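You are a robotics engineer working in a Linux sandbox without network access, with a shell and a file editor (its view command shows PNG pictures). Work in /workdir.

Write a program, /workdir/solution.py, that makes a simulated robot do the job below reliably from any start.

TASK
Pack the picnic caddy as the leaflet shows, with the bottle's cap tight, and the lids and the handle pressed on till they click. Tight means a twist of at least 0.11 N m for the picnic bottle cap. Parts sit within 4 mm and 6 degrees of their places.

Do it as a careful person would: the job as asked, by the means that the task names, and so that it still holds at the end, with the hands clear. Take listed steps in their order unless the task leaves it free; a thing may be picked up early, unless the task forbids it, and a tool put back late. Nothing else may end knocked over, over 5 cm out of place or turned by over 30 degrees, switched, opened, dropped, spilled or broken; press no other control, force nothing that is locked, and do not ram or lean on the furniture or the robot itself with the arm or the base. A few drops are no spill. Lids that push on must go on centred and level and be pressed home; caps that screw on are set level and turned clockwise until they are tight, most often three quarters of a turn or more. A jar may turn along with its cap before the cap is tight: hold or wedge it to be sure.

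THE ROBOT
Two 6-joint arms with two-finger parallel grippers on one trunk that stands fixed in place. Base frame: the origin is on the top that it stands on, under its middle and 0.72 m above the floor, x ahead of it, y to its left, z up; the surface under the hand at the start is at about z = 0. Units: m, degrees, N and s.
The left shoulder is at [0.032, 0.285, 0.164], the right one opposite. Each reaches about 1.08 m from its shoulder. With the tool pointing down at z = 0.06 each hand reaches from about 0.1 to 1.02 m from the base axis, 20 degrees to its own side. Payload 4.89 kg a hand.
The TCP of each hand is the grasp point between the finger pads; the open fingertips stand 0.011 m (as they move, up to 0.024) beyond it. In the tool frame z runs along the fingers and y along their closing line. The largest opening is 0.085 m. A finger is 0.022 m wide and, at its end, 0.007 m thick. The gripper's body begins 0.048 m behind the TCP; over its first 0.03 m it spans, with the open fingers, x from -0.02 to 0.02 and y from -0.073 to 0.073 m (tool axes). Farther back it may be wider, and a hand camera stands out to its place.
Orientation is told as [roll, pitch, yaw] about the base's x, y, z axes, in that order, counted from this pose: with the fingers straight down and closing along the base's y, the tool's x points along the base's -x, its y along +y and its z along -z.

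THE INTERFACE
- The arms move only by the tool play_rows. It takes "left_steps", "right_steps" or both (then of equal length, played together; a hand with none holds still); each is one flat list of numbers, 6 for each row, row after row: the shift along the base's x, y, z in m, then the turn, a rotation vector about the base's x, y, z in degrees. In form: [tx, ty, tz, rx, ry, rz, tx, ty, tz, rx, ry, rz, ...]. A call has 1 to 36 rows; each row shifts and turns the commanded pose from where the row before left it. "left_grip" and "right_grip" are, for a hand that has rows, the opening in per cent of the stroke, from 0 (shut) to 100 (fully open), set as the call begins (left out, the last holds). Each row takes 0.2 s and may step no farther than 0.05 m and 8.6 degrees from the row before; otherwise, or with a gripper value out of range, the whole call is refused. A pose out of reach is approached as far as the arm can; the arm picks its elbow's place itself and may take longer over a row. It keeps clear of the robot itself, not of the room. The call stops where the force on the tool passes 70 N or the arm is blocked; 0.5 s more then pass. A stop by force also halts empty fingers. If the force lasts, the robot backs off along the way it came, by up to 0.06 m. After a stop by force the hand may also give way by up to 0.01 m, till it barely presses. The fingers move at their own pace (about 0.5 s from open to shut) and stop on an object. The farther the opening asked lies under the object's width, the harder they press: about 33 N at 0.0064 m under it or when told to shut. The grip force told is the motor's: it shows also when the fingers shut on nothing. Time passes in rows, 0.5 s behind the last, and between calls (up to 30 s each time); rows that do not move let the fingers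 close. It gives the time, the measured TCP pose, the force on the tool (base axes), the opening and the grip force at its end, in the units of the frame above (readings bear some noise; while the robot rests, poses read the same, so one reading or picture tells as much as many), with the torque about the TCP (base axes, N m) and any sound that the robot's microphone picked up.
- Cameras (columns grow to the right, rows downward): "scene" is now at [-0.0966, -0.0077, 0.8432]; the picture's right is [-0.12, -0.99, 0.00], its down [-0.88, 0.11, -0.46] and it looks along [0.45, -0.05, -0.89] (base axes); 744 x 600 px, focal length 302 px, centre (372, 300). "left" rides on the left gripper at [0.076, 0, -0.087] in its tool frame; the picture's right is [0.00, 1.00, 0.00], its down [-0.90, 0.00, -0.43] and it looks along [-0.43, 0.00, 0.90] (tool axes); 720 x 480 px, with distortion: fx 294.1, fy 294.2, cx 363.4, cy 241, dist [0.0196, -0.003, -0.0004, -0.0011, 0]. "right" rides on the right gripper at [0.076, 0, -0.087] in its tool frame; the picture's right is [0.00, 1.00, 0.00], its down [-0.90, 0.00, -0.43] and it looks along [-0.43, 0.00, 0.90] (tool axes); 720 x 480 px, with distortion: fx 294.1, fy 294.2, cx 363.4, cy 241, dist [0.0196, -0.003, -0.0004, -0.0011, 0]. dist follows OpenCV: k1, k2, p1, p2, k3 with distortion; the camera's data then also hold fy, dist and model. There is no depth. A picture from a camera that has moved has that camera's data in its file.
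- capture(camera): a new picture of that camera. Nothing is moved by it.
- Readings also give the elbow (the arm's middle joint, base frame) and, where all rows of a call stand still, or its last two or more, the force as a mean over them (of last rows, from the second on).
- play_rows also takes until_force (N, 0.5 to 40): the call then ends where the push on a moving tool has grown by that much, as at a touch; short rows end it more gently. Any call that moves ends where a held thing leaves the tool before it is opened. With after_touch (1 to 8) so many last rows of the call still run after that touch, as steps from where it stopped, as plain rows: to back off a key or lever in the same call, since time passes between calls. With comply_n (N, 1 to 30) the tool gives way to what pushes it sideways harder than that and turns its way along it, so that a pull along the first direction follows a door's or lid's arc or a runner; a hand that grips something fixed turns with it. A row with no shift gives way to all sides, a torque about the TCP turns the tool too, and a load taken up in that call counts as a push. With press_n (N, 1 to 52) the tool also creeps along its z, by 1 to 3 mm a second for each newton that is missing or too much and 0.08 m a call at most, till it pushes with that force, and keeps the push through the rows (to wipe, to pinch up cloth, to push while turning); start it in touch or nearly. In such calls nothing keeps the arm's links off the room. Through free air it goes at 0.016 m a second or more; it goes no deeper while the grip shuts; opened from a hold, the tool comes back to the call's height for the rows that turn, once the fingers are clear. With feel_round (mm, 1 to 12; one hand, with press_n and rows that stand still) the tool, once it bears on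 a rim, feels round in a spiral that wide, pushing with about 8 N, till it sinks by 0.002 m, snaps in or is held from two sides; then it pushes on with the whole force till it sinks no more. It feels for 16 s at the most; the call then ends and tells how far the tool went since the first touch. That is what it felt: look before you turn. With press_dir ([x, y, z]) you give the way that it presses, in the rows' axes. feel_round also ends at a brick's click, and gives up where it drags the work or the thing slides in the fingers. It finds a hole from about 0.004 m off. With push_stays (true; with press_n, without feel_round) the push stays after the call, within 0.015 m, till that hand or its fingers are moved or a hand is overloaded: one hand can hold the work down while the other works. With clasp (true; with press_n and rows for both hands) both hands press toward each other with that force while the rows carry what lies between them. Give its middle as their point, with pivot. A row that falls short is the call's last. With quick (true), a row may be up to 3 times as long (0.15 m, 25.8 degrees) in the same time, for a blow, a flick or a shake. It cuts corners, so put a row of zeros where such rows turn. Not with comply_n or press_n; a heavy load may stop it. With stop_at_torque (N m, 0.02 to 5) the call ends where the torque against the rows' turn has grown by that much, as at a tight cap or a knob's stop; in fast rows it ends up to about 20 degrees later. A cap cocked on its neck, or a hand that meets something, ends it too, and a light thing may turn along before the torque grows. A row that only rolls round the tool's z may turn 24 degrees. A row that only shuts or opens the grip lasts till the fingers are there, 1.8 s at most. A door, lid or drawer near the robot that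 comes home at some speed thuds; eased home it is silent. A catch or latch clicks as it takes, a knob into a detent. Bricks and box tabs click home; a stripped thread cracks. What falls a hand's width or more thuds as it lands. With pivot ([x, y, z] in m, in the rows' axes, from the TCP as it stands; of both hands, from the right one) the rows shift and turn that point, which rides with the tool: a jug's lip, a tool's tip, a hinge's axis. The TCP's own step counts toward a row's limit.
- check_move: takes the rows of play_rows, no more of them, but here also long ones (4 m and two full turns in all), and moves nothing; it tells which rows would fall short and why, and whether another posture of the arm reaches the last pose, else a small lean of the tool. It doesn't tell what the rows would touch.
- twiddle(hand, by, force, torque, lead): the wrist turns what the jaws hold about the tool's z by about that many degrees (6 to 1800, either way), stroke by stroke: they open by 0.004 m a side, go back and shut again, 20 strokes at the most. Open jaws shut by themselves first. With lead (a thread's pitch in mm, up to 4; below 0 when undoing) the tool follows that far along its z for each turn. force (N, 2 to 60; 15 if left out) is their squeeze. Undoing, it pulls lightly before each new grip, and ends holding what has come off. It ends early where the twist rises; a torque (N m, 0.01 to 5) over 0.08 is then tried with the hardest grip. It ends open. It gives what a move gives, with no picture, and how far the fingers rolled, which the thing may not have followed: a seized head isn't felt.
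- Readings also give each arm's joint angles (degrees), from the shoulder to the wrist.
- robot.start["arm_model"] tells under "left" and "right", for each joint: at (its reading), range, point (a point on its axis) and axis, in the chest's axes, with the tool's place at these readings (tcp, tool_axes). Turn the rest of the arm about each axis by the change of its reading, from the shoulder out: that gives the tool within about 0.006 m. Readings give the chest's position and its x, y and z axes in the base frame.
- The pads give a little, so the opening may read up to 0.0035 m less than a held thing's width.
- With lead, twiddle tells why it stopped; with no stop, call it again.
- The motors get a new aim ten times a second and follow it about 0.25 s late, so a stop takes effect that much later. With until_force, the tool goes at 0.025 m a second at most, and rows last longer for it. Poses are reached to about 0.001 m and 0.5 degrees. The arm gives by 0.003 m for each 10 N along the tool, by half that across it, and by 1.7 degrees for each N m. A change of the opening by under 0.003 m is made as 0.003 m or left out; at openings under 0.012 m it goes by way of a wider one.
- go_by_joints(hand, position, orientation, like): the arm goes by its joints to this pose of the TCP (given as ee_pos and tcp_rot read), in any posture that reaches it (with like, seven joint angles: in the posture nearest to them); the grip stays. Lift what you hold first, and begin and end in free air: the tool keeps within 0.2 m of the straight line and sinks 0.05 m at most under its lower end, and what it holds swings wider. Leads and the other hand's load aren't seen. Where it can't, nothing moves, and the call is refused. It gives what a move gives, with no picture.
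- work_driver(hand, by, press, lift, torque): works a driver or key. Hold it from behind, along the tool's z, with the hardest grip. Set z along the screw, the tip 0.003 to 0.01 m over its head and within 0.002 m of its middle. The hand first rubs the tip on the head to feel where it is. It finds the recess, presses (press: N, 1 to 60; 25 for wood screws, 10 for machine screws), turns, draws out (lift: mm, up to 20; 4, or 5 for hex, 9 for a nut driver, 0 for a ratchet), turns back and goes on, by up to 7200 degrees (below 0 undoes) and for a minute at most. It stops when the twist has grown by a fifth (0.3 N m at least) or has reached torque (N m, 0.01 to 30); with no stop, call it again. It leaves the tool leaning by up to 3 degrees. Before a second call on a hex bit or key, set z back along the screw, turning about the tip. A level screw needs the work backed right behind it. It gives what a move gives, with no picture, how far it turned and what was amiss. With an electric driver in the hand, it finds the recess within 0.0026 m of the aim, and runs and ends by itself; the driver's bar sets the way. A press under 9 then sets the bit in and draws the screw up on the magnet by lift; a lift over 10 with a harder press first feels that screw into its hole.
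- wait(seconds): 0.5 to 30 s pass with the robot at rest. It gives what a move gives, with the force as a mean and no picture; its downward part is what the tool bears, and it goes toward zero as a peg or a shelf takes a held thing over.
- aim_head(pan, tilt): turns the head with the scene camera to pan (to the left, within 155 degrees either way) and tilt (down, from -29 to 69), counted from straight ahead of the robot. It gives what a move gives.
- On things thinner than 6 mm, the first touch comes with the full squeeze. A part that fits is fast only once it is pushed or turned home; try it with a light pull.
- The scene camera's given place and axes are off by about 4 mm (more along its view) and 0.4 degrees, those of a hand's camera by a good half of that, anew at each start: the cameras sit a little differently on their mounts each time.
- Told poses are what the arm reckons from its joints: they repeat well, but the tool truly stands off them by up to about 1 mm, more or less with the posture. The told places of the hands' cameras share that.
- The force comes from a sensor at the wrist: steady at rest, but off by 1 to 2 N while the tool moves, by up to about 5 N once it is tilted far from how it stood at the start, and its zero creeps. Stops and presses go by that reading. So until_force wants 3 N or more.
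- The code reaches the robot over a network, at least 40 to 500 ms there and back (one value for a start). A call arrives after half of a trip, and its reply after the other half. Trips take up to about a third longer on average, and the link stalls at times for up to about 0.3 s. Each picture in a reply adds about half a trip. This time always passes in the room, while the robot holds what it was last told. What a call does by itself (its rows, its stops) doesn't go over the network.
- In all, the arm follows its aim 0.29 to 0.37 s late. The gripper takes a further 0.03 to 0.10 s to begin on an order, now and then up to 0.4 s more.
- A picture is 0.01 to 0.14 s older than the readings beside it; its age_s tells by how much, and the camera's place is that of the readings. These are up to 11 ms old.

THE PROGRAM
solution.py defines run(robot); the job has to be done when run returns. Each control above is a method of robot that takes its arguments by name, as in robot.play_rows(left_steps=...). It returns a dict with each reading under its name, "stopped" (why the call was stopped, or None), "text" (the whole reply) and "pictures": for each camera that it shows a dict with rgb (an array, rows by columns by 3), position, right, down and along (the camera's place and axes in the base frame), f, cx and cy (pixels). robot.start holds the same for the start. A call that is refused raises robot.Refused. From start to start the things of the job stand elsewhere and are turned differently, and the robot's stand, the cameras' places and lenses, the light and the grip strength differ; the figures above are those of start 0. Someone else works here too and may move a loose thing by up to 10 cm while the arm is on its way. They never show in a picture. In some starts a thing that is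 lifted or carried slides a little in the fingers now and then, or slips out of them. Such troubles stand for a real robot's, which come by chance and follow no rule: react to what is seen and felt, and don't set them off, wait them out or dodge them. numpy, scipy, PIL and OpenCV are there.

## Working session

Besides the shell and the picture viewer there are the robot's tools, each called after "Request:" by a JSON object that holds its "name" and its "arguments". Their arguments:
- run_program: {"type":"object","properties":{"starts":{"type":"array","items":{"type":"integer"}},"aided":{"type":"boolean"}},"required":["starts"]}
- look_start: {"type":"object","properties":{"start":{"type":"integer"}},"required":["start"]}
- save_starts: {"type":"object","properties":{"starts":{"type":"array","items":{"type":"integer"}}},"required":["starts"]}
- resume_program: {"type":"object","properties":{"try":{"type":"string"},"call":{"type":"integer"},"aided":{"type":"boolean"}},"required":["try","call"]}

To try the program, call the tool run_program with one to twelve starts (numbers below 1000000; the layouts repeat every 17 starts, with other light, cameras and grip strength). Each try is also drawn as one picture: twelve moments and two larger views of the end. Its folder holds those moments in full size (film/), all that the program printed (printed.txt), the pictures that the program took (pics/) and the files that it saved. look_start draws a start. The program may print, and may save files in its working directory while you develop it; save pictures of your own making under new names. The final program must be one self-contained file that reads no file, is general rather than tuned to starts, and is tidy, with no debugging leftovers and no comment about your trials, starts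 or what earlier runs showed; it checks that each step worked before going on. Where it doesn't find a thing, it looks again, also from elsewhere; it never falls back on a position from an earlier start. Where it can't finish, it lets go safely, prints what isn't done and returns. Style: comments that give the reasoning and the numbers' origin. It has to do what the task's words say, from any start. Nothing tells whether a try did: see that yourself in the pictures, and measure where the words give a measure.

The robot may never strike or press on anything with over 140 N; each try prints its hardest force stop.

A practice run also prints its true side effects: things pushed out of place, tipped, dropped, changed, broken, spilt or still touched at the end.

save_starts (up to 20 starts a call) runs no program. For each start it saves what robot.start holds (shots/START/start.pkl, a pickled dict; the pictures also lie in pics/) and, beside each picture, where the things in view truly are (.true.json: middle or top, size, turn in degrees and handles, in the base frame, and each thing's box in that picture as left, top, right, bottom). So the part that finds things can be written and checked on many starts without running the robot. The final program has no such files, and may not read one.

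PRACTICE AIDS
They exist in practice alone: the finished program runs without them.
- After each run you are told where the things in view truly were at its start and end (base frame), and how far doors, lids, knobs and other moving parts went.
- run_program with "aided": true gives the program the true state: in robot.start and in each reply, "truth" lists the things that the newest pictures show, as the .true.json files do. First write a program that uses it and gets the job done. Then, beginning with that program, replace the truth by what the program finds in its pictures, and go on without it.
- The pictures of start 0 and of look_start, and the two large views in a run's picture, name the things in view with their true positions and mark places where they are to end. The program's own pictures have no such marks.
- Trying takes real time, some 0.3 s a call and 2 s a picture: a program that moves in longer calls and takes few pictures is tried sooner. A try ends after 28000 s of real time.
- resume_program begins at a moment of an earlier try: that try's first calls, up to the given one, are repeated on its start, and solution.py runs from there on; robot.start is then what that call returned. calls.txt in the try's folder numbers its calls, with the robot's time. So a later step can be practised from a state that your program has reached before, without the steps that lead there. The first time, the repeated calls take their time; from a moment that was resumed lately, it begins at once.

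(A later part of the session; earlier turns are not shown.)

```bash
cd /workdir && cat src/70_arms.py src/80_table.py
```

```text
# ======================================================================================
# Driving the robot
# ======================================================================================
class Setback(Exception):
    """Something went otherwise than planned; the step is begun afresh from what is then seen."""


def steps_between(poses):
    """The rows that lead from each pose to the next."""
    turns = Rotation.from_matrix(poses[1:, :3, :3] @ poses[:-1, :3, :3].transpose(0, 2, 1))
    return np.c_[np.diff(poses[:, :3, 3], axis=0), turns.as_rotvec(degrees=True)]


class Arms:
    """The robot's controls in terms of poses and paths, with its latest readings."""

    def __init__(self, robot):
        self.robot, self.readings = robot, robot.start
        self.cameras = {hand: Camera(robot.start["pictures"][hand], self.tool(hand)) for hand in HANDS}
        self.sunk = {}  # after a push: how much deeper than the tool its commanded pose lies
        self.clicks = 0  # how many have been heard

    def call(self, control, **arguments):
        try:
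            self.readings = getattr(self.robot, control)(**arguments)
        except self.robot.Refused as refusal:
            raise Setback(f"the robot refused a move: {refusal}") from refusal
        self.clicks += any(sound in str(self.readings.get("heard")) for sound in ("snap", "click"))
        return self.readings

    def joints(self, hand):
        return np.delete(self.readings[hand + "_joint angles"], 2)  # the third reading is a dummy

    def tool(self, hand):
        turn = Rotation.from_euler("xyz", self.readings[hand + "_tcp_rot"], degrees=True)
        return frame(self.readings[hand + "_ee_pos"], turn.as_matrix() @ TOOL_DOWN)

    def opening(self, hand):
        return self.readings[hand + "_grip_width"]

    def capsules(self, hand):
        """The rest of the robot, as it now stands in this hand's way."""
        return POST + arm_capsules(OTHER[hand], self.joints(OTHER[hand]))

    def rows(self, hand, rows, opening=None, **options):
        """Plays rows of steps and tells why they were stopped, if they were."""
        if opening is not None:
            options[hand + "_grip"] = float(np.clip(100 * opening / STROKE, 0, 100))
        reply = self.call("play_rows", **{hand + "_steps": np.ravel(rows).tolist()}, **options)
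        return reply["stopped"] or next((words for words in ("out of reach", "leant on something")
                                         if words in reply["text"]), None)

    def through(self, hand, poses, opening=None, **options):
        """Takes the tool through the poses, one a row, and lets it come to rest."""
        for batch in np.array_split(poses, np.arange(35, len(poses), 35)):
            start = shifted(self.tool(hand), -self.sunk.pop(hand, 0) * UP)
            stopped = self.rows(hand, steps_between(np.array([start, *batch, batch[-1]])), opening, **options)
            if stopped:
                return stopped
        log('     off',(self.tool(hand)-poses[-1])[:3,3]*1000,Rotation.from_matrix(self.tool(hand)[:3,:3]@poses[-1][:3,:3].T).as_rotvec(degrees=True))
        return None

    def straight(self, hand, goal, step=0.012, opening=None, **options):
        """Takes the tool to the goal in a straight line, in steps of at most that length."""
        start = self.tool(hand)
        shift, turn = goal[:3, 3] - start[:3, 3], Rotation.from_matrix(goal[:3, :3] @ start[:3, :3].T)
        count = int(max(np.linalg.norm(shift) / step, np.degrees(turn.magnitude()) / 3)) + 1
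        poses = [frame(start[:3, 3] + share * shift, (turn ** share).as_matrix() @ start[:3, :3])
                 for share in np.arange(1, count + 1) / count]
        return self.through(hand, poses, opening, **options)

    def allows(self, hand, *paths):
        """Whether the robot, which keeps its own distance from itself, would follow these paths
        of joint angles one after the other."""
        picked = [path[np.linspace(-1, len(path) - 1, 36 // len(paths) + 1).astype(int)[1:]] for path in paths]
        poses = np.array([self.tool(hand), *arm_chain(hand, np.vstack(picked))[0]])
        try:
            return "fall short" not in self.robot.check_move(**{hand + "_steps": steps_between(poses).ravel().tolist()})["text"]
        except self.robot.Refused:
            return False

    def follow(self, sweep, path):
        """Plays a path of joint angles: at 0.2 m/s in the open, and down to a third of that where
        room is tight, because the arm lags behind its rows and so cuts corners."""
        if abs(path[-1] - path[0]).max() < 0.5:
            return
        poses = arm_chain(sweep.hand, path)[0]
        shifts, turns = np.linalg.norm(steps_between(poses).reshape(-1, 2, 3), axis=2).T
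        rows = np.max([shifts / 0.04, turns / 7, abs(np.diff(path, axis=0)).max(1) / 9], axis=0)
        tight = 1 - sweep.slack(path).min(1).clip(0) / sweep.AMPLE
        clock = np.r_[0, np.cumsum(rows * (1 + tight[1:] + tight[:-1]))]
        middles = np.arange(np.ceil(clock[-1]) + 2) + 0.5
        ticks = np.cumsum(np.minimum(np.minimum(middles, middles[::-1]) / 2, 1))  # eased over two rows at each end
        ticks *= clock[-1] / ticks[-1]
        joints = np.stack([np.interp(ticks, clock, angles) for angles in path.T], 1)
        stopped = self.through(sweep.hand, arm_chain(sweep.hand, joints)[0])
        if stopped:
            raise Setback(f"the {sweep.hand} arm was stopped on its way: {stopped}")

    def set_opening(self, hand, opening):
        self.rows(hand, np.zeros((2, 6)), opening)

    def press(self, hand, force, rows, **options):
        """Plays rows while pushing straight down. Arm and pads give by 0.4 mm a newton."""
        stopped = self.rows(hand, rows, press_n=force, press_dir=[0, 0, -1], **options)
        self.sunk[hand] = 0 if stopped else 0.0004 * force  # a stop sets the command to where the tool is
        return stopped

    def look(self, hand):
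        picture = self.robot.capture(camera=hand)["pictures"][hand]
        own = arm_capsules(hand, self.joints(hand))[:4]
        return View(self.cameras[hand], picture, self.tool(hand), self.opening(hand), self.capsules(hand) + own)


# ======================================================================================
# Keeping track of what is on the table
# ======================================================================================
TALL = ["caddy", "gift box", "leaflet", "bottle", "handle", "spoon", "fork"]
NEEDED = ["caddy"] + PARTS
LEAST_SHARE = 0.25  # of an outline, so much lies on edges where the thing truly is, and far less elsewhere
LOOKOUT = 0.37  # a hand so high clears the leaflet, the tallest thing, by 0.09 m


class Table:
    """Where the things are, as far as the cameras have shown, and how to get about among them."""

    def __init__(self, arms):
        self.arms = arms
        self.surveyed = False
        self.loose = []  # whatever stands by itself
        self.packed = {}  # part: its pose in the caddy's frame
        self.fast = set()  # the packed parts that are screwed tight or clicked home
        self.fixtures = []  # racks and the wall
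        self.lost = []  # things that are not where they were, each with the seat it was bound for
        self.unsure = set()  # kinds that have fallen, and may now be upside down
        self.hold = None  # the part in a hand, if any
        self.tried = []  # the plans tried for the step at hand; after a setback others are preferred

    @property
    def things(self):
        return self.loose + (list(self.packed) if self.caddy else []) + self.fixtures

    @property
    def caddy(self):
        return next((thing for thing in self.loose if thing.kind == "caddy"), None)

    def packed_of(self, kind):
        return next((part for part in self.packed if part.kind == kind), None)

    def move_caddy(self, pose):
        self.caddy.pose = pose
        for part, seat in self.packed.items():
            part.pose = pose @ seat

    def put(self, part, pose):
        """Notes that the part is in the caddy, at this pose."""
        self.loose = [thing for thing in self.loose if thing is not part]
        part.pose, self.packed[part] = pose, np.linalg.inv(self.caddy.pose) @ pose
        self.unsure.discard(part.kind)

    def missing(self, kinds):
        """Those of the kinds, with their repeats, that are not accounted for."""
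        known = collections.Counter(thing.kind for thing in [*self.loose, *self.packed])
        return list((collections.Counter(kinds) - known).elements())

    def sweep(self, hand):
        """The judge of this hand's postures, with the part that it may hold."""
        load = self.hold.part if self.hold and self.hold.hand == hand else None
        skin = None if load is None else apply(self.hold.within, load.skin)
        things = [thing for thing in self.things if thing is not load]
        things += [Thing("shroud", thing.pose) for thing, _ in self.lost if thing.kind == "caddy"]
        return Sweep(hand, things, self.arms.capsules(hand), self.arms.opening(hand), skin)

    def go(self, hand, joints, *onward):
        """Moves the arm to these joint angles if there is a free way, and tells whether it did.
        The robot must also be willing to go on from there to any onward ones."""
        sweep = self.sweep(hand)
        if not np.isfinite(sweep.strain([joints])[0]):
            return False
        path = sweep.route(self.arms.joints(hand), joints, DETOURS)
        if path is None or not self.arms.allows(hand, np.vstack([path, *onward])):
            return False
        try:
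            self.arms.follow(sweep, path)
        finally:
            if self.hold:
                self.hold.track()
        return True

    def park(self, hand):
        """Folds the arm up out of the way, turned outward if there is room for its shoulder."""
        turn, roll = self.arms.joints(hand)[[0, 5]]
        return any(self.go(hand, posture(to, PARK_REACH, PARK_HEIGHT, roll))
                   for to in (min(turn, -20), min(turn, 0), turn))

    def look_round(self, hand, turn, reach, rolls):
        """Views from the lookout height, with the wrist rolled to each of these angles."""
        if abs(self.arms.joints(hand)[5] - rolls[-1]) < abs(self.arms.joints(hand)[5] - rolls[0]):
            rolls = rolls[::-1]
        return [self.arms.look(hand) for roll in rolls if self.go(hand, posture(turn, reach, LOOKOUT, roll))]

    def look_over(self, hand, spot, heights):
        """Views of a spot from above, from as many sides as there are heights."""
        base = (ARM_BASE * MIRROR[hand])[:2]
        away = spot[:2] - base
        spot = base + unit(away) * np.clip(np.linalg.norm(away), 0.3, 0.72)
        rolls = np.linspace(-120, 120, len(heights)) * (1 if self.arms.joints(hand)[5] < 0 else -1)
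        views = []
        for height, roll in zip(heights, rolls):
            for z in (height, LOOKOUT, LOOKOUT + 0.07):  # higher where something is in the way
                joints, reachable = solve_joints(hand, frame([*spot, z], TOOL_DOWN))
                if reachable[0] and self.go(hand, np.r_[joints[0, :5], roll]):
                    views.append(self.arms.look(hand))
                    break
        return views

    def take_in(self, kinds, views, manners=(STANDING, FALLEN), region=TABLE, eager=False):
        """Adds what the views show of the missing things of these kinds. The gift box is always
        looked for, since its green would pass for other things."""
        wanted = self.missing({"gift box": 1, **collections.Counter(kinds)})
        for thing in search(wanted, views, self.things, manners, region, eager):
            self.loose.append(thing)
            if thing.kind == "caddy":
                self.move_caddy(thing.pose)
            elif in_rack(thing):
                self.fixtures.append(rack_of(thing))
            elif thing.kind in ENDS_ALIKE and not is_level(thing.pose):
                self.unsure.add(thing.kind)

    def lose(self, thing, reason, seat=None):
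        """Gives up a thing's place; the search for it will begin where it was last. One that
        was on its way to a seat has fallen."""
        self.lost.append((thing, seat))
        self.packed.pop(thing, None)
        self.loose = [other for other in self.loose if other is not thing]
        if seat and thing.kind in ENDS_ALIKE:
            self.unsure.add(thing.kind)
        return Setback(f"the {thing.kind} {reason}")

    def see_loose(self, view, part):
        """Corrects a loose part's pose from a close view. A wide search can take one edge of a
        rim for the other, so a narrow one competes with it. In a wide slot a part leans either way."""
        others = [thing for thing in self.things if thing is not part]
        starts = [part.pose @ nudge(np.array([0, 0, 0, lean, 0, 0])) for lean in ([0, -6, 6] if in_rack(part) else [0])]
        pose, share, _ = max((settle(Thing(part.kind, start), [view], others, reaches) for start in starts
                              for reaches in ((10, 6, 3, 2, 1.5), (3, 2, 1.5))), key=lambda found: found[1])
        if share < LEAST_SHARE:
            raise self.lose(part, "is not where it was")
        part.pose = pose

    def see_packed(self, views, part):
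        """Corrects a packed part's pose from close views, and tells whether they show it."""
        doubt = [1.5, 1.5, 0.3, 0.2, 0.2, 0] if part.is_round else [0.3, 0.3, 0.3, 1.5, 0.3, 1]
        pose, share, count = fit(part, views, self.things, doubt, (5, 3, 2, 1.5))
        # Steel mirrors the caddy: little of its outline shows, and the middle of its well is the better guess.
        if share > LEAST_SHARE and count > 40 and part.kind not in TUBS:
            self.put(part, pose)
        return share > LEAST_SHARE / 2 and count > 20

    def see_caddy(self, view):
        pose, share, _ = fit(self.caddy, [view], self.things, [3, 3, 0.5, 0, 0, 1.5], (8, 5, 3, 2, 1.5))
        if share < 0.4:
            raise self.lose(self.caddy, "is not where it was")
        self.move_caddy(pose)

    def fell_home(self, kind, seat, views):
        """Notes a part that has fallen straight into its seat. Sunk in, it mostly escapes the search."""
        found = [thing for thing in self.loose if thing.kind == kind and seat.holds(thing)]
        if found or kind in self.missing(PARTS):
            part = found[0] if found else Thing(kind, seat.pose)
            if found or self.see_packed(views, part):
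                self.put(part, seat.pose)

    def find(self, kinds):
        """Looks for what is lost, first round where it was last, and then for whatever else of
        these kinds is missing."""
        views = []
        while self.lost:
            thing, seat = self.lost[-1]
            region = thing.middle[:2] + np.array([[-0.2], [0.2]])
            manners = (STANDING, FALLEN, ASKEW) if thing.kind in PARTS else (STANDING,)
            hands = sorted(HANDS, key=lambda hand: np.linalg.norm(self.arms.tool(hand)[:3, 3] - thing.middle))
            for hand in hands:
                if thing.kind in self.missing(NEEDED):
                    views += self.look_over(hand, thing.middle, (0.25, 0.3, 0.25))
                    # What has fallen is sure to be near, so at the last a half hidden find will do.
                    self.take_in(NEEDED, views, manners, region, eager=bool(seat) and hand == hands[-1])
                    if seat and seat.final and self.caddy:
                        self.fell_home(thing.kind, seat, views)
            self.lost.pop()
        self.look_further(kinds, views)
        if self.missing(kinds):
            raise Setback("cannot find the " + ", the ".join(self.missing(kinds)))

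    def first_survey(self):
        """Finds the tall things, learns how each camera sits, then finds all the rest."""
        for hand in HANDS:
            tool = self.arms.tool(hand)
            self.arms.straight(hand, shifted(tool, max(LOOKOUT - tool[2, 3], 0) * UP), 0.03, STROKE)
        # A swinging shoulder would knock the bottle or the cutlery over, so the arms keep their
        # first joint still until it is known where those stand.
        views = []
        for hand in HANDS:
            own = self.look_round(hand, self.arms.joints(hand)[0], 0.36, (-150, -50, 50, 150))
            if own:
                place_camera_by_fingers(own)
            views += own
        self.take_in(TALL, views)
        views += self.look_further(["caddy", "leaflet", "bottle", "spoon", "fork"], views)
        if self.caddy is None:
            raise Setback("the caddy is nowhere to be seen")
        for hand in sorted(HANDS, key=lambda hand: -self.arms.joints(hand)[0]):
            close = self.look_over(hand, self.caddy.middle, (0.14, 0.28, 0.2))
            own = [view for view in views if view.camera is self.arms.cameras[hand]] + close
            self.caddy.pose = fit(self.caddy, own, self.things, [3, 3, 0, 0, 0, 1], (8, 5, 3, 2, 1.5, 1.5),
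                                  calibrate=True)[0]
            views += close + self.look_round(hand, 0, 0.36, (-130, 0, 130))
        self.loose, self.fixtures = [], []
        self.take_in(TALL + PARTS[1:4] + PARTS[6:12], views)
        self.look_further(["gift box", "leaflet"] + NEEDED, views)
        # The wall and the next bench are no nearer than the table's things and the robot's base allow.
        points = np.vstack([apply(thing.pose, thing.skin) for thing in self.things] + [ARM_BASE - 0.15])
        self.fixtures += [Thing("wall", frame([points[:, 0].max() + 0.02, 0, 0])),
                          Thing("next bench", frame([0.3, points[:, 1].min() - 0.4, 0]))]
        self.surveyed = True

    def look_further(self, kinds, views=()):
        """Looks from one place after another, those first that swing a shoulder least, until
        nothing of these kinds is missing. Gives the new views."""
        stations = [(hand, turn, reach) for hand in HANDS
                    for turn, reach in ((0, 0.36), (35, 0.4), (-35, 0.4), (10, 0.62), (-75, 0.36))]
        new = []
        while stations and self.missing(kinds):
            hand, turn, reach = min(stations, key=lambda at: abs(at[1] - self.arms.joints(at[0])[0]) + abs(at[1]) / 2)
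            stations.remove((hand, turn, reach))
            more = self.look_round(hand, turn, reach, (-150, -50, 50, 150))
            if more:
                new += more
                self.take_in(kinds, [*views, *new])
        if self.missing(kinds):
            self.take_in(kinds, [*views, *new], eager=True)
        return new
```

```bash
cd /workdir && cat src/85_handle.py
```

```text
# ======================================================================================
# Taking a part and setting it down
# ======================================================================================
class Seat:
    """A place for a part: its pose in the frame of its host, or of the table if that is None, and
    how deep it goes in or on. The final one is where the leaflet shows it."""

    def __init__(self, host, local, depth=0.025, final=False):
        self.host, self.local, self.depth, self.final = host, local, depth, final
        self.rise = depth + 0.055  # from so high the camera sees half of the mouth past the part

    @property
    def pose(self):
        return self.host.pose @ self.local if self.host else self.local

    def holds(self, part):
        return lean_of(part.pose) < 5 and np.linalg.norm((part.pose - self.pose)[:3, 3]) < 0.004


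class Hold:
    """A part in a hand, on its way to a seat."""

    def __init__(self, table, plan, seat):
        self.table, self.arms, self.seat = table, table.arms, seat
        self.hand, self.part, self.grip = plan.hand, plan.part, plan.grip
        self.within = np.linalg.inv(self.arms.tool(self.hand)) @ self.part.pose
        self.taken = self.within  # how it sat when it was taken, or after it last slid
        self.width, self.origin = self.arms.opening(self.hand), Seat(None, self.part.pose)

    def track(self):
        """Lets the part's model follow the tool; the fingers tell whether it is still there."""
        self.part.pose = self.arms.tool(self.hand) @ self.within
        if self.arms.opening(self.hand) < self.width - 0.003:
            self.table.hold = None
            raise self.table.lose(self.part, "has slipped out of the fingers", self.seat)

    def move(self, pose, step, **options):
        """Takes the part straight to this pose; a round one keeps its turn about its own axis."""
        if self.part.is_round:
            tilt = Rotation.align_vectors(pose[:3, 2], self.part.pose[:3, 2])[0]
            pose = frame(pose[:3, 3], tilt.as_matrix() @ self.part.pose[:3, :3])
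        stopped = self.arms.straight(self.hand, pose @ np.linalg.inv(self.within), step, **options)
        self.track()
        return stopped

    def lower(self, spot, depth):
        """Lowers the part's foot toward a spot that lies so deep behind a rim, until it bears.
        Friction leaves the wrist half a degree off, which is up to 2 mm at a long part's foot.
        So on the way to the rim the foot is set right again and again, by shifts alone."""
        for height in (depth + 0.008, depth + 0.005, depth + 0.002):
            if self.move(frame(spot + height * UP, self.part.pose[:3, :3]), 0.002, until_force=4):
                return
            log('     foot',(self.part.pose[:3,3]-spot)*1000)
        self.move(shifted(self.part.pose, -(depth + 0.01) * UP), 0.002, until_force=4)

    def inspect(self, view):
        """Measures how the part sits in the fingers. Mostly that is as it was taken, within the
        doubts of that moment; a wider search is believed only where it fits clearly better."""
        tool = self.arms.tool(self.hand)
        pads = tool @ frame((tip_reach(self.width) - 0.008) * UP)
        self.part.pose = tool @ self.taken
        near = [2.0, 1.0, 0.3, 0.1, 0.2, 0] if self.part.is_round else [2.0, 1.0, 0.3, 1.5, 1.0, 0.3]
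        if not is_level(self.origin.pose):  # the way it lay was less well known than that it stood
            near = np.maximum(near, [0, 0, 1.5, 0.5, 1.5, 0.5])
        pose, share, _ = fit(self.part, [view], self.table.things, near, (6, 4, 2, 1.5), pads)
        if self.part.is_round:  # a flat part is seen edge on, which does not tell how far it has slid
            wide = np.maximum(near, [4, 0, 4, 0, 5, 0])
            slid, slid_share, _ = fit(self.part, [view], self.table.things, wide, (14, 9, 6, 4, 2, 1.5), pads)
            if slid_share > share + 0.2:
                pose = slid
                self.taken = np.linalg.inv(tool) @ pose
        self.part.pose, self.within = pose, np.linalg.inv(tool) @ pose

    def carry(self, seat):
        """Carries the part to over its seat, with the wrist turned to where there is most room."""
        spins = np.arange(0, 360, 10) if self.part.is_round else [0]
        tools = np.array([seat.pose @ frame(axes=rot_z(spin)) @ np.linalg.inv(self.within) for spin in spins])
        others = [thing for thing in self.table.things if thing is not self.part]
        strain = pose_strain(self.hand, others, self.arms.capsules(self.hand), tools,
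                             [(0.004, self.grip.release), (seat.rise, self.grip.width)])  # pads may skim the table
        over, home = (solve_joints(self.hand, [shifted(tool, rise * UP) for tool in tools])[0] for rise in (seat.rise, 0))
        costs = smoothed(strain) + abs(over - self.arms.joints(self.hand)).max(1) / 900
        if not any(self.table.go(self.hand, over[i], home[i]) for i in np.argsort(costs)[:12] if np.isfinite(costs[i])):
            raise Setback(f"there is no way to carry the {self.part.kind} to its place")

    def aim(self, seat):
        """Brings the part square over its seat. Both are measured by the same camera, so that what
        it and the arm are off by drops out: the part from high up, where nothing hides its foot,
        and the caddy until two looks in a row agree."""
        view = self.arms.look(self.hand)
        self.inspect(view)
        self.table.see_caddy(view)
        if seat.host is not self.table.caddy:
            self.table.see_packed([view], seat.host)
        for _ in range(4):
            before = seat.pose
            self.move(shifted(before, (seat.depth + 0.015) * UP), 0.006, until_force=8)
            self.table.see_caddy(self.arms.look(self.hand))
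            if np.linalg.norm((seat.pose - before)[:2, 3]) < 0.0015:
                return
        raise Setback("the caddy does not keep still")

    def is_over(self, seat):
        return abs(self.part.pose - seat.pose)[:2].max() < 0.02

    def short(self, seat):
        """How far the part is from being home, if it has not slid in the fingers."""
        return (self.part.pose - seat.pose)[2, 3]

    def insert(self, seat):
        """Puts the part into its seat: twice by sight, then by trying a spiral of spots round
        that, about as far apart as the part has play. Sliding about would only drag the work."""
        pitch = 0.0008 if self.part.is_round else 0.00055
        for index in (0, *range(15)):
            if index:
                self.lift(0.012)
            else:
                self.lift(seat.rise - self.short(seat))
                self.aim(seat)
            aside = rot_z(137.5 * index) @ [pitch * np.sqrt(index), 0, 0]  # the golden angle spreads them evenly
            self.lower(seat.pose[:3, 3] + aside, seat.depth)
            if 0.003 < self.short(seat) < seat.depth - 0.006:  # stuck; drawn out, it could take its host along
                log('   stuck',self.short(seat)*1000)
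                self.move(shifted(self.part.pose, -seat.depth * UP), 0.002, until_force=12)
            log('   short',(self.part.pose - seat.pose)[:3, 3]*1000,aside*1000); index or tr(self.arms,self.hand,self.part.kind,seat.host.kind)
            if self.short(seat) < 0.4 * seat.depth:
                return
            if self.short(seat) > seat.depth - 0.006:
                # Its foot stands on the rim, which tells how far it has slid in the fingers.
                slide = frame(self.arms.tool(self.hand)[2, :3] * (seat.depth - self.short(seat)))
                self.taken, self.within = slide @ self.taken, slide @ self.within
                self.track()
        raise Setback(f"the {self.part.kind} does not go into its place")

    def lift(self, height):
        if height > 0.005:
            self.move(shifted(self.part.pose, height * UP), 0.008)

    def let_go(self):
        self.arms.set_opening(self.hand, self.grip.release)
        self.table.hold = None
        if self.grip.by_edges:  # straight up, fingers beside a stem would catch its head
            self.arms.straight(self.hand, self.arms.tool(self.hand) @ frame(-0.025 * UP), 0.008)
        self.arms.straight(self.hand, shifted(self.arms.tool(self.hand), HOVER * UP))

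    def set_down(self, seat):
        """Leaves the part in a seat that is not its final one."""
        self.seat = seat
        if not self.is_over(seat):
            self.carry(seat)
        if seat.host:
            self.insert(seat)
        else:
            self.move(shifted(seat.pose, (seat.depth + 0.015) * UP), 0.006, until_force=8)
            self.lower(seat.pose[:3, 3], seat.depth)
        self.part.pose = frame([*self.part.pose[:2, 3], seat.pose[2, 3]], seat.pose[:3, :3])
        self.let_go()


def come_over(table, plans, rise):
    """Carries out the best of the plans that has paths as far as just over its part, and gives it
    with the tool's pose at the part set right by what the camera shows from there."""
    arms = table.arms
    for plan in sorted(plans, key=lambda plan: plan.cost + 0.4 * sum(map(plan.is_like, table.tried)))[:24]:
        part, hand = plan.part, plan.hand
        if find_paths(plan, table.things, {side: arms.joints(side) for side in HANDS}, rise):
            arms.follow(table.sweep(OTHER[hand]), plan.park)
            arms.set_opening(hand, STROKE)
            log('   plan', hand, 'lean', plan.grip.lean, 'cost', round(plan.cost, 2))
            if arms.allows(hand, np.vstack([plan.approach, plan.onward[0]]), plan.onward):
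                break
    else:
        return None
    table.tried.append(plan)
    arms.follow(table.sweep(hand), plan.approach)
    tool_on_part = np.linalg.inv(part.pose) @ plan.pick
    for look in range(5):  # two looks in a row have to agree, since someone may be moving the part
        before, view = part.middle, arms.look(hand)
        if part in table.packed:
            table.see_caddy(view)
            table.see_packed([view], part)
        else:
            table.see_loose(view, part)
        plan.pick = part.pose @ tool_on_part
        if look and np.linalg.norm(part.middle - before) < 0.0015:
            return plan
        arms.straight(hand, shifted(plan.pick, (HOVER - 0.015) * UP), 0.008)
    raise Setback(f"the {part.kind} does not keep still")


def close_on(table, plan):
    """Goes down from over the part and grips it; if that fails, goes up again."""
    arms, hand, grip = table.arms, plan.hand, plan.grip
    stopped = arms.straight(hand, plan.pick, 0.005, grip.approach, until_force=6)
    if stopped and (arms.tool(hand) - plan.pick)[2, 3] > 0.002:  # less than that is a touch of the table
        fault = "is not as it seemed: the fingers met something"
    else:
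        if grip.by_edges and not stopped:  # fingertips that do not skim the table ride over a thin part
            arms.straight(hand, shifted(plan.pick, -0.004 * UP), 0.0007, until_force=3)
        arms.set_opening(hand, max(grip.width - 0.008, 0))  # 6.4 mm under the width gives the full squeeze
        if -0.0035 < arms.opening(hand) - grip.width < 0.002:
            return
        fault = "was not between the fingers"
        arms.set_opening(hand, grip.approach)
    arms.straight(hand, shifted(plan.pick, HOVER * UP))
    raise table.lose(plan.part, fault)


def take(table, parts, seat, choices=None):
    """Takes whichever of the parts is easiest to bring to the seat, and tells whether any could be."""
    plans = [plan for part in parts for plan in transfer_plans(table.things, part, seat.pose, seat.rise, choices)]
    plan = come_over(table, plans, seat.rise)
    if plan is not None:
        close_on(table, plan)
        table.hold = Hold(table, plan, seat)
        table.hold.lift(HOVER)
    return plan is not None


def reach(table, part, most_lean=45):
    """Brings a hand over a part that is to stay where it is, as plumb as there is room for."""
    choices = [grip for grip in GRIPS[part.kind] if abs(grip.lean) <= most_lean and not grip.by_edges]
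    return come_over(table, transfer_plans(table.things, part, part.pose, HOVER, choices), HOVER)


def touch_top(arms, hand, part):
    """Lowers the shut fingertips onto the middle of a part, and tells whether they met its top."""
    axes = arms.tool(hand)[:3, :3]
    touch = frame(apply(part.pose, part.height * UP) - tip_reach(0) * axes[:, 2], axes)
    arms.straight(hand, shifted(touch, 0.025 * UP), 0.008, 0.0)
    return bool(arms.straight(hand, shifted(touch, -0.006 * UP), 0.002, until_force=4))


def feel_which_way_up(table, part):
    """A tub is open at its top and a lid or cap is shut there; if the fingertips find it
    otherwise, the part stands on its head."""
    turned_over = frame(part.height * UP, rot_y(180))
    if lean_of(part.pose) > 90:
        part.pose = part.pose @ turned_over
    plan = reach(table, part, 0)
    if plan is not None:
        if touch_top(table.arms, plan.hand, part) == (part.kind in TUBS):
            part.pose = part.pose @ turned_over
        table.arms.straight(plan.hand, shifted(plan.pick, HOVER * UP))
        table.unsure.remove(part.kind)


def free_spots(things, count):
    """Spots on the table that both hands reach, with the most room round them."""
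    grid = np.stack(np.meshgrid(np.arange(0.2, 0.61, 0.02), np.arange(-0.3, 0.51, 0.02), 0.02), -1).reshape(-1, 3)
    room = np.minimum(room_at(grid, things, 0.3), room_at(grid, []) / 2)  # close to its own footing an arm is clumsy
    spots = []
    for _ in range(count):
        spots.append(grid[room.argmax(), :2])
        room[np.linalg.norm(grid[:, :2] - spots[-1], axis=1) < 0.13] = -1
    return spots


def stopovers(table, part, seat):
    """Yields places where a part can be left for a fresh grip that leads on to its seat, each with
    the grips to take it there: upright ones, then ones on its side. Cutlery does not stand on the
    table, but the handle's slot holds it."""
    others = [thing for thing in table.things if thing is not part]
    spots = free_spots(others, 5)

    def on_table(rests, yaws):
        poses = placed(rests, np.array([[*spot, yaw, index] for spot in spots for yaw in yaws
                                        for index in range(len(rests))]))
        return [Seat(None, pose) for pose in poses
                if all(thing.distance(apply(pose, part.skin)).min() > 0.02 for thing in others)]

    def leads_to(stop, goals):
        return any(transfer_plans(others, Thing(part.kind, stop.pose), goal.pose, goal.rise) for goal in goals)

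    if part.is_round:
        upright = on_table([np.eye(4)], [0])
    else:
        upright = [Seat(table.caddy, frame(WELL_FLOOR * UP, rot_z(turn)), CADDY_TOP - WELL_FLOOR)
                   for turn in (0, 180) if part.kind != "handle"]
    upright = [stop for stop in upright if leads_to(stop, [seat])]
    yield from ((stop, None) for stop in upright)
    picks = sorted(transfer_plans(others, part, part.pose, HOVER, any_grips(part)), key=lambda plan: plan.cost)
    choices = list(dict.fromkeys(plan.grip for plan in picks))[:6]
    goals = upright[:2] + [seat] * (part.kind not in table.unsure)
    lying = [rest for rest in resting_poses(part.kind, FALLEN) if not is_level(rest)]
    yield from ((stop, choices) for stop in on_table(lying, np.arange(0, 360, 45)) if choices and leads_to(stop, goals))


def fetch(table, kind, seat):
    """Takes a part of this kind with a grip that will do for its seat. One that lies badly is
    first set down elsewhere, as often as it takes to turn it the right way up."""
    for _ in range(5):
        parts = [part for part in table.loose if part.kind == kind]
        part = min(parts, key=lambda part: lean_of(part.pose))
        if kind in table.unsure and is_level(part.pose):
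            feel_which_way_up(table, part)
        if kind not in table.unsure and take(table, parts, seat):
            return
        stops = itertools.islice(stopovers(table, part, seat), 10)  # where ten fail, the pick is at fault
        stop = next((stop for stop, choices in stops if take(table, [part], stop, choices)), None)
        if stop is None:
            break
        log('   stopover',stop.pose[:3,3]*1000,lean_of(stop.pose))
        table.hold.set_down(stop)
    raise Setback(f"there is no way to take the {kind}")
```

```bash
cd /workdir && cat src/90_job.py src/40_plan.py
```

```text
# ======================================================================================
# The job
# ======================================================================================
CLICKING = LIDS + ("handle",)
PUSHES = (15, 25, 35, 45, 52)  # N: push fits are told to take 5 to 45, and the robot gives up to 52
CAP_START, CAP_HOME, CAP_PITCH = 0.154, 0.148, 0.003  # its foot's heights on the bottle, felt with the arm
TIGHT = 0.17  # N m: half as much again as the task asks, for what the sensor may be off by


def seat_for(table, kind):
    """Where the next part of this kind belongs."""
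    if kind == "cap":  # it meets the thread 12 mm below the bottle's mouth
        host, place, depth = table.packed_of("bottle"), CAP_START * UP, 0.012
    elif kind in LIDS:
        host = table.packed_of(kind.replace("lid", "tub"))
        place, depth = (host.height - 0.0095) * UP, 0.010
    elif kind == "beaker" and table.packed_of(kind):  # the second one's shoulder rests on the first one's rim
        host, place, depth = table.packed_of(kind), 0.037 * UP, 0.031
    else:
        x, y = (WELLS.get(kind) or SLOTS[kind])[:2]
        host, place, depth = table.caddy, [x * MM, y * MM, WELL_FLOOR], CADDY_TOP - WELL_FLOOR
    return Seat(host, frame(place), depth, final=True)


def push_till_click(arms, hand, clicks, forces):
    """Pushes down harder and harder until more than so many clicks have been heard."""
    for force in forces:
        if arms.clicks > clicks or arms.press(hand, force, np.zeros((6, 6))):
            break
    return arms.clicks > clicks


def pack(table, kind):
    """Puts a part of this kind in its place."""
    arms, seat = table.arms, seat_for(table, kind)
    if table.hold and table.hold.part.kind != kind:
        table.hold.set_down(table.hold.origin)
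    if table.hold is None:
        fetch(table, kind, seat)
    hold, part, clicks = table.hold, table.hold.part, arms.clicks
    hold.seat = seat
    try:
        hold.carry(seat)
        hold.insert(seat)
    except Setback:
        # A fresh grip may do better. But a flat part would not find its rack again from afar.
        if table.hold and table.caddy and (part.is_round or hold.is_over(hold.origin)):
            hold.set_down(hold.origin)
        raise
    # While it is held, it stays level. More than 35 N would make it slide in the fingers.
    if kind in CLICKING and push_till_click(arms, hold.hand, clicks, PUSHES[:1 if hold.grip.by_edges else 3]):
        table.fast.add(part)
    tr(arms,hold.hand,kind)
    table.put(part, frame(seat.pose[:3, 3], rot_z(yaw_of(part.pose))))
    hold.let_go()
    if part not in table.fast:  # a click is proof enough; the others have to show in their place
        view = arms.look(hold.hand)
        table.see_caddy(view)
        if not (table.see_packed([view], part)
                or table.see_packed(table.look_over(hold.hand, part.middle, (0.25, 0.25, 0.25)), part)):
            raise table.lose(part, "is not in its place", seat)


def reach_packed(table, part, most_lean):
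    plan = reach(table, part, most_lean)
    if plan is None:
        raise Setback(f"there is no way to reach the {part.kind}")
    return plan


def press_home(table, part):
    """Presses on the middle of a part with the shut fingertips."""
    arms, plan = table.arms, reach_packed(table, part, 45)
    clicks = arms.clicks
    clicked = touch_top(arms, plan.hand, part) and push_till_click(arms, plan.hand, clicks, PUSHES)
    arms.straight(plan.hand, shifted(plan.pick, HOVER * UP))
    if not clicked:  # then it is hardly seated as it should be
        raise table.lose(part, "does not click", seat_for(table, part.kind))
    table.fast.add(part)


def clockwise_roll(arms, hand):
    """The last joint's angle, counted clockwise as seen from above; the left arm is a mirror image."""
    return arms.joints(hand)[5] * MIRROR[hand][1]


def free_rolls(table, hand):
    """The range of clockwise rolls, round the present one, over which a hand on the cap has room."""
    joints, now = table.arms.joints(hand), clockwise_roll(table.arms, hand)
    rolls = np.arange(JOINT_LOW[5] + 6, JOINT_HIGH[5] - 5, 5.0)
    others = [thing for thing in table.things if thing.kind not in ("bottle", "cap")]
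    sweep = Sweep(hand, others, table.arms.capsules(hand), table.arms.opening(hand) + 0.012)
    blocked = rolls[sweep.slack([np.r_[joints[:5], roll * MIRROR[hand][1]] for roll in rolls]).min(1) < 0.004]
    return max([rolls[0], *(blocked[blocked < now] + 5)]), min([rolls[-1], *(blocked[blocked > now] - 5)])


def tighten(table, cap):
    """Turns the cap clockwise, stroke by stroke, until it resists with the twist asked for. A push
    from above wedges the bottle against the floor of its well, so that it does not turn along."""
    arms = table.arms
    plan = reach_packed(table, cap, 0)
    hand, grip = plan.hand, plan.grip
    roll = functools.partial(clockwise_roll, arms, hand)
    home = table.packed_of("bottle").pose[2, 3] + CAP_HOME
    close_on(table, plan)
    low, high = free_rolls(table, hand)
    low = max(low, min(roll(), high - 215))  # a stroke is 210 degrees at most
    log('   rolls',low,high,roll())
    first_roll, turned, stopped = roll(), 0.0, None
    for _ in range(20):
        start = roll()  # one call to a grip, because its stop counts the twist from where it began
        rows = [[0, 0, 0, 0, 0, -6]] * int(np.clip((high - start) / 6, 0, 35)) + [[0] * 6]
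        stopped = arms.press(hand, 20 if turned < 1000 else 35, rows, stop_at_torque=TIGHT)
        turned += roll() - start
        log('   cap turned',turned,'sank',(plan.pick-arms.tool(hand))[2,3]*1000,stopped)
        arms.set_opening(hand, grip.release)
        if stopped or turned > 1500:
            break
        sunk = min(CAP_PITCH * turned / 360, cap.pose[2, 3] - home)
        rolls = np.linspace(roll(), low, int(abs(roll() - low) / 20) + 2)
        arms.straight(hand, shifted(plan.pick, (0.003 - sunk) * UP) @ frame(axes=rot_z(rolls[0] - first_roll)))
        arms.rows(hand, [[0, 0, 0, 0, 0, -step] for step in np.diff(rolls)])
        arms.straight(hand, shifted(plan.pick, -sunk * UP) @ frame(axes=rot_z(low - first_roll)))
        arms.set_opening(hand, grip.width - 0.008)
    arms.straight(hand, shifted(arms.tool(hand), (HOVER - 0.015) * UP))
    # A cap that is cocked on its neck resists too, but it stands higher than one that is home.
    cap.pose = frame([*cap.pose[:2, 3], (cap.pose[2, 3] + home) / 2])
    table.put(cap, fit(cap, [arms.look(hand)], table.things, [1, 1, 3, 0, 0, 0], (8, 5, 3, 2, 1.5))[0])
    log('   cap over home',(cap.pose[2,3]-home)*1000); tr(arms,hand,'cap','bottle')
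    if "torque" not in str(stopped) or cap.pose[2, 3] > home + 0.003:
        raise Setback("the cap is not tight yet")
    table.fast.add(cap)


def steps_left(table):
    """What the leaflet still asks for, in its order, as (words, function, argument)."""
    packed, steps = list(table.packed), []
    for kind in PARTS:
        part = next((part for part in packed if part.kind == kind), None)
        if part is None:
            steps.append((f"pack the {kind}", pack, kind))
        else:
            packed.remove(part)
        if kind == "cap" and part not in table.fast:
            steps.append(("tighten the cap", tighten, part))
        if kind in CLICKING and part not in table.fast:
            steps.append((f"press the {kind} home", press_home, part))
    return steps


def leave(table):
    """Sets down whatever is still in a hand and takes both hands away."""
    for _ in range(3):
        try:
            if table.hold:
                table.hold.set_down(table.hold.origin)
            for hand in HANDS:
                table.park(hand)
            return
        except Setback as setback:
            print(f"Setback: {setback}."); log('SETBACK',setback)
    if table.hold:  # there is no way back, so it is lowered till it bears on whatever is under it
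        hand, part = table.hold.hand, table.hold.part
        lowest = apply(part.pose, part.skin)[:, 2].min()
        table.arms.straight(hand, shifted(table.arms.tool(hand), -lowest * UP), 0.005, until_force=4)
        table.hold.let_go()


def work(table):
    """Takes the steps in turn. After a setback it finds what was lost and begins the step anew."""
    setbacks = collections.Counter()
    while (steps := steps_left(table)) and setbacks[len(steps)] < 7:
        words, step, argument = steps[0]
        due = ["caddy"] + PARTS[:len(table.packed) + 1]
        try:
            if not table.surveyed:
                table.first_survey()
            elif table.lost or table.missing(due):
                table.find(due)
            else:
                log('==',words); SPY.tag=getattr(argument,'kind',argument); dump_state(table,len(steps))
                step(table, argument)
                table.tried = []
        except Setback as setback:
            print(f"Setback: {setback}."); log('SETBACK',setback)
            setbacks[len(steps)] += 1


def run(robot):
    table = Table(Arms(robot))
    if RESUME: load_state(table)
    try:
        work(table)
    finally:
        leave(table)
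        undone = [words for words, _, _ in steps_left(table)]
        print("Not done: " + ", ".join(undone) + "." if undone else "The caddy is packed.")


# ======================================================================================
# Choosing a hand and a grip
# ======================================================================================
class Grip:
    """A way to hold a part: where it is so wide (mm), with the tool's axis meeting the part's so
    high up (mm) and so deep behind the fingertips (mm). The tool leans about its closing line
    (above 0: the camera's side sinks) and may be twisted about its own axis."""

    def __init__(self, width, height, deep, lean, spins, cost=0.0, room=22, twist=0):
        self.width, self.height, self.lean, self.spins, self.twist = width * MM, height * MM, lean, spins, twist
        self.cost = cost
        self.approach = min(self.width + room * MM, STROKE)
        self.release = min(self.width + 0.012, self.approach)
        self.ahead = tip_reach(self.width - 0.002) - deep * MM  # from the TCP to where the axes meet
        self.by_edges = spins is BY_EDGES

    def tool(self, spin):
        """The tool's pose in the part's frame."""
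        axes = rot_z(spin) @ rot_y(-self.lean) @ TOOL_DOWN @ rot_z(self.twist)
        return frame(self.height * UP - self.ahead * axes[:, 2], axes)


ALL_ROUND, BY_FACES, BY_EDGES = np.arange(0, 360, 10), (0, 180), (90, 270)


def both_ways(leans):
    """The leans to either side, each with the size of its cosine and its sine."""
    return [(lean, abs(np.cos(np.radians(lean))), abs(np.sin(np.radians(lean))))
            for lean in sorted({*leans, *(-lean for lean in leans)})]


def top_grips(width, low, leans, spins=ALL_ROUND, cost=0.0):
    """Grips with the lowest corner of the 22 mm wide pads so high on the part."""
    return [Grip(width, low + 8 * cos + 11 * sin, 8, lean, spins, cost) for lean, cos, sin in both_ways(leans)]


def edge_grips(width, height, leans, past):
    """Grips on the edges of a flat part that lies on the table; the pads reach so far past its middle."""
    return [Grip(width, height, (past - 11 * cos) / sin, lean, BY_EDGES, 3, room=14)
            for lean, cos, sin in both_ways(leans)]


# Parts are taken near their top, so that the pads stay over the caddy when they are home. Grips
# that lean by 30 degrees or more also serve to stand a part up that lies on its side.
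GRIPS = {
    "bottle": top_grips(32, 147, (0, 20, 40)) + top_grips(56, 88, (30, 45, 60), cost=0.5),
    "cap": top_grips(41, 5, (0, 15, 30, 45)),
    "beaker": top_grips(54, 46, (0, 20, 32, 45, 60)),
    "small tub": top_grips(42, 36, (0, 20, 32, 45, 60)),
    "medium tub": top_grips(48, 42, (0, 20, 32, 45, 60)),
    "large tub": top_grips(54, 50, (0, 20, 32, 45, 60)),
    "small lid": top_grips(49, 3, (0, 15, 30, 45)),
    "medium lid": top_grips(55, 3, (0, 15, 30, 45)),
    "large lid": top_grips(61, 3, (0, 15, 30, 45)),
    "fork": top_grips(4, 108, (0, 10, 20, 30), BY_FACES) + edge_grips(12, 50, (40, 50, 60), 0.8),
    "spoon": top_grips(6, 106, (0, 10, 20, 30), BY_FACES) + edge_grips(12, 50, (40, 50, 60), 0.8),
    "handle": top_grips(11.5, 184, (0, 10, 20, 30), BY_FACES) + edge_grips(28, 112, (40, 50, 60), 5),
}


def any_grips(part):
    """Many more grips, for a part that has fallen and lies close to other things or on its head:
    all along it, from either end, with little room beside the pads, and across its two ends."""
    leans, length = (45, 68, 90, 112, 135), part.height / MM
    if part.kind == "handle":
        return [grip for height in (50, 80, 110, 135) for grip in edge_grips(28, height, leans, 5)]
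    if not part.is_round:
        return [grip for height in (10, 33, 56) for grip in edge_grips(12, height, leans, 0.8)]
    width = 2 * part.shape[-1].half_x.max() / MM
    stations = {"bottle": [(56, 15), (56, 45), (56, 75), (56, 104), (32, 160)], "beaker": [(47, 8), (54, 38), (54, 60)]}
    stations = stations.get(part.kind, [(width, height) for height in (-3.5, length / 2, length + 3.5)])
    grips = [Grip(width, height, 8, lean, ALL_ROUND, room=10) for width, height in stations
             for lean, _, _ in both_ways(leans) if 0 < height < length or (height > 0) == (abs(lean) < 90)]
    return grips + [Grip(length, length / 2, 8, lean, ALL_ROUND, room=10, twist=90) for lean in (90, -90) if length < 75]


HOVER = 0.055  # over a grip: the fingertips clear the part by 30 mm and the camera sees all of it


class Plan:
    """One hand's tool poses at the part and at its goal, and the paths that lead there."""

    def __init__(self, part, hand, grip, pick, place, cost):
        self.part, self.hand, self.grip, self.pick, self.place, self.cost = part, hand, grip, pick, place, cost
        self.park = self.approach = self.onward = None  # filled in by find_paths

    def is_like(self, other):
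        """Whether both bring the same hand from nearly the same side."""
        return self.hand == other.hand and abs(self.pick - other.pick)[:3, :3].max() < 0.4


def pose_strain(hand, things, capsules, poses, stages):
    """The worst strain of each tool pose over stages of (height above it, opening)."""
    # The hand comes and goes straight from above: it has to point down, with its closing line within
    # 21 degrees of level. Plumb is best, and the camera sees more when its side sinks than when it rises.
    camera_side, closing, pointing = poses[:, 2, :3].T
    leaning = np.degrees(np.arccos(np.clip(-pointing, -1, 1))) / np.where(camera_side < 0, 50, 36)
    worst = np.where((pointing < -0.45) & (abs(closing) < 0.36), 0.0, np.inf)
    for rise, opening in stages:
        live = np.flatnonzero(np.isfinite(worst))
        if len(live) == 0:
            break
        joints, reachable = solve_joints(hand, [shifted(pose, rise * UP) for pose in poses[live]])
        worst[live[~reachable]] = np.inf
        if reachable.any():
            strain = Sweep(hand, things, capsules, opening).strain(joints[reachable])
            # Spare range on every joint leaves room for the corrections that a close look asks for.
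            spare = np.minimum(joints - JOINT_LOW, JOINT_HIGH - joints)[reachable].min(1)
            worst[live[reachable]] = np.maximum(worst[live[reachable]], strain + np.maximum(1 - spare / 12, 0))
    return worst + leaning


def foot_is_hidden(part, tool, things):
    """Whether the camera of a hand that holds a flat part cannot see the edges of its foot."""
    stem = part.shape[0]
    edges = np.array([[1, 0, 0], [-1, 0, 0]]) * stem.half_x[0]
    return hidden(apply(part.pose, edges), apply(tool, CAMERA_PLACE), things + [part]).all()


def transfer_plans(things, part, goal, rise, choices=None):
    """The ways to take the part to the goal pose, which it enters from so high above, with one
    of the choices of grip."""
    others = [thing for thing in things if thing is not part]
    plans = []
    for hand, grip in itertools.product(HANDS, choices or GRIPS[part.kind]):
        tools = np.array([grip.tool(spin) for spin in grip.spins])
        picks, places = part.pose @ tools, goal @ tools
        fixed = POST + arm_capsules(OTHER[hand], np.zeros(6))[:1]  # of the other arm, just its column
        pick_strain = pose_strain(hand, others, fixed, picks, [(0, grip.approach), (0, grip.width), (HOVER, STROKE)])
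        if np.isinf(pick_strain).all():
            continue
        place_strain = pose_strain(hand, others, fixed, places, [(0, grip.release), (rise, grip.width)])
        if part.is_round:  # its turn about its own axis is free, so each end takes its best
            pairs = itertools.product(spread_best(pick_strain), spread_best(place_strain))
        else:  # the slots leave half a millimetre, so the foot has to be steered by sight
            pairs = zip(range(len(tools)), range(len(tools)))
            waiting = Thing(part.kind, shifted(goal, rise * UP))
            place_strain += [1.5 * foot_is_hidden(waiting, waiting.pose @ tool, others) for tool in tools]
        for i, j in pairs:
            # A short reach makes for a stiff and true arm, and leaves the other one in peace.
            reach = sum(np.linalg.norm(pose[:2, 3] - (ARM_BASE * MIRROR[hand])[:2]) for pose in (picks[i], places[j]))
            cost = pick_strain[i] + place_strain[j] + grip.cost + reach
            plans.append(Plan(part, hand, grip, picks[i], places[j], cost))
    return [plan for plan in plans if np.isfinite(plan.cost)]


def smoothed(strain):
    """The strain of each spin with a little of its neighbours', which favours the middle of a free range."""
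    return strain + 0.1 * sum(np.roll(np.minimum(strain, 4), step) for step in (-2, -1, 1, 2))


def spread_best(strain):
    """The best of 36 spins, and the best that is at least 60 degrees from it."""
    score = smoothed(strain)
    first = score.argmin()
    far = abs(wrap(10.0 * (np.arange(len(score)) - first))) >= 60
    return first, np.where(far, score, np.inf).argmin()


PARK_REACH, PARK_HEIGHT = 0.2, 0.7  # an idle hand waits folded up, above the other arm's wrist
DETOURS = [posture(turn, reach, height) for reach, height in ((0.4, 0.45), (0.25, 0.6)) for turn in (0, 40, -40)]


def find_paths(plan, things, joints, rise):
    """Fills in the path that takes the other arm out of the way, the one to the hover over the
    part and the one from the part to its goal. Tells whether there are such paths."""
    part, hand, idle, grip = plan.part, plan.hand, OTHER[plan.hand], plan.grip
    others = [thing for thing in things if thing is not part]
    stops = [shifted(plan.pick, HOVER * UP), plan.pick, shifted(plan.place, rise * UP), plan.place]
    stops = solve_joints(hand, stops)[0]
    load = apply(np.linalg.inv(plan.pick) @ part.pose, part.skin)
    turn, roll = joints[idle][[0, 5]]
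    parks = [posture(to, PARK_REACH, PARK_HEIGHT, roll) for to in np.r_[turn, np.arange(-110, 50, 15)]]
    costs = [Sweep(hand, [], arm_capsules(idle, park), grip.approach).strain(stops).max()
             + Sweep(idle, things, POST).strain([park])[0] + abs(park[0] - turn) / 400
             + max(park[0] + 20, 0) / 100 for park in parks]  # turned outward it is least in the way
    for index in np.argsort(costs)[:4]:
        if np.isinf(costs[index]):
            break
        capsules = POST + arm_capsules(idle, parks[index])
        plan.park = Sweep(idle, things, POST + arm_capsules(hand, joints[hand])).route(joints[idle], parks[index])
        if plan.park is None:
            continue
        plan.approach = Sweep(hand, things, capsules).route(joints[hand], stops[0], DETOURS)
        if plan.approach is None:
            continue
        carry = Sweep(hand, others, capsules, grip.width, load).route(stops[0], stops[2], DETOURS)
        if carry is not None:
            plan.onward = np.vstack([stops[1], carry, stops[3]])
            return True
    return False
```

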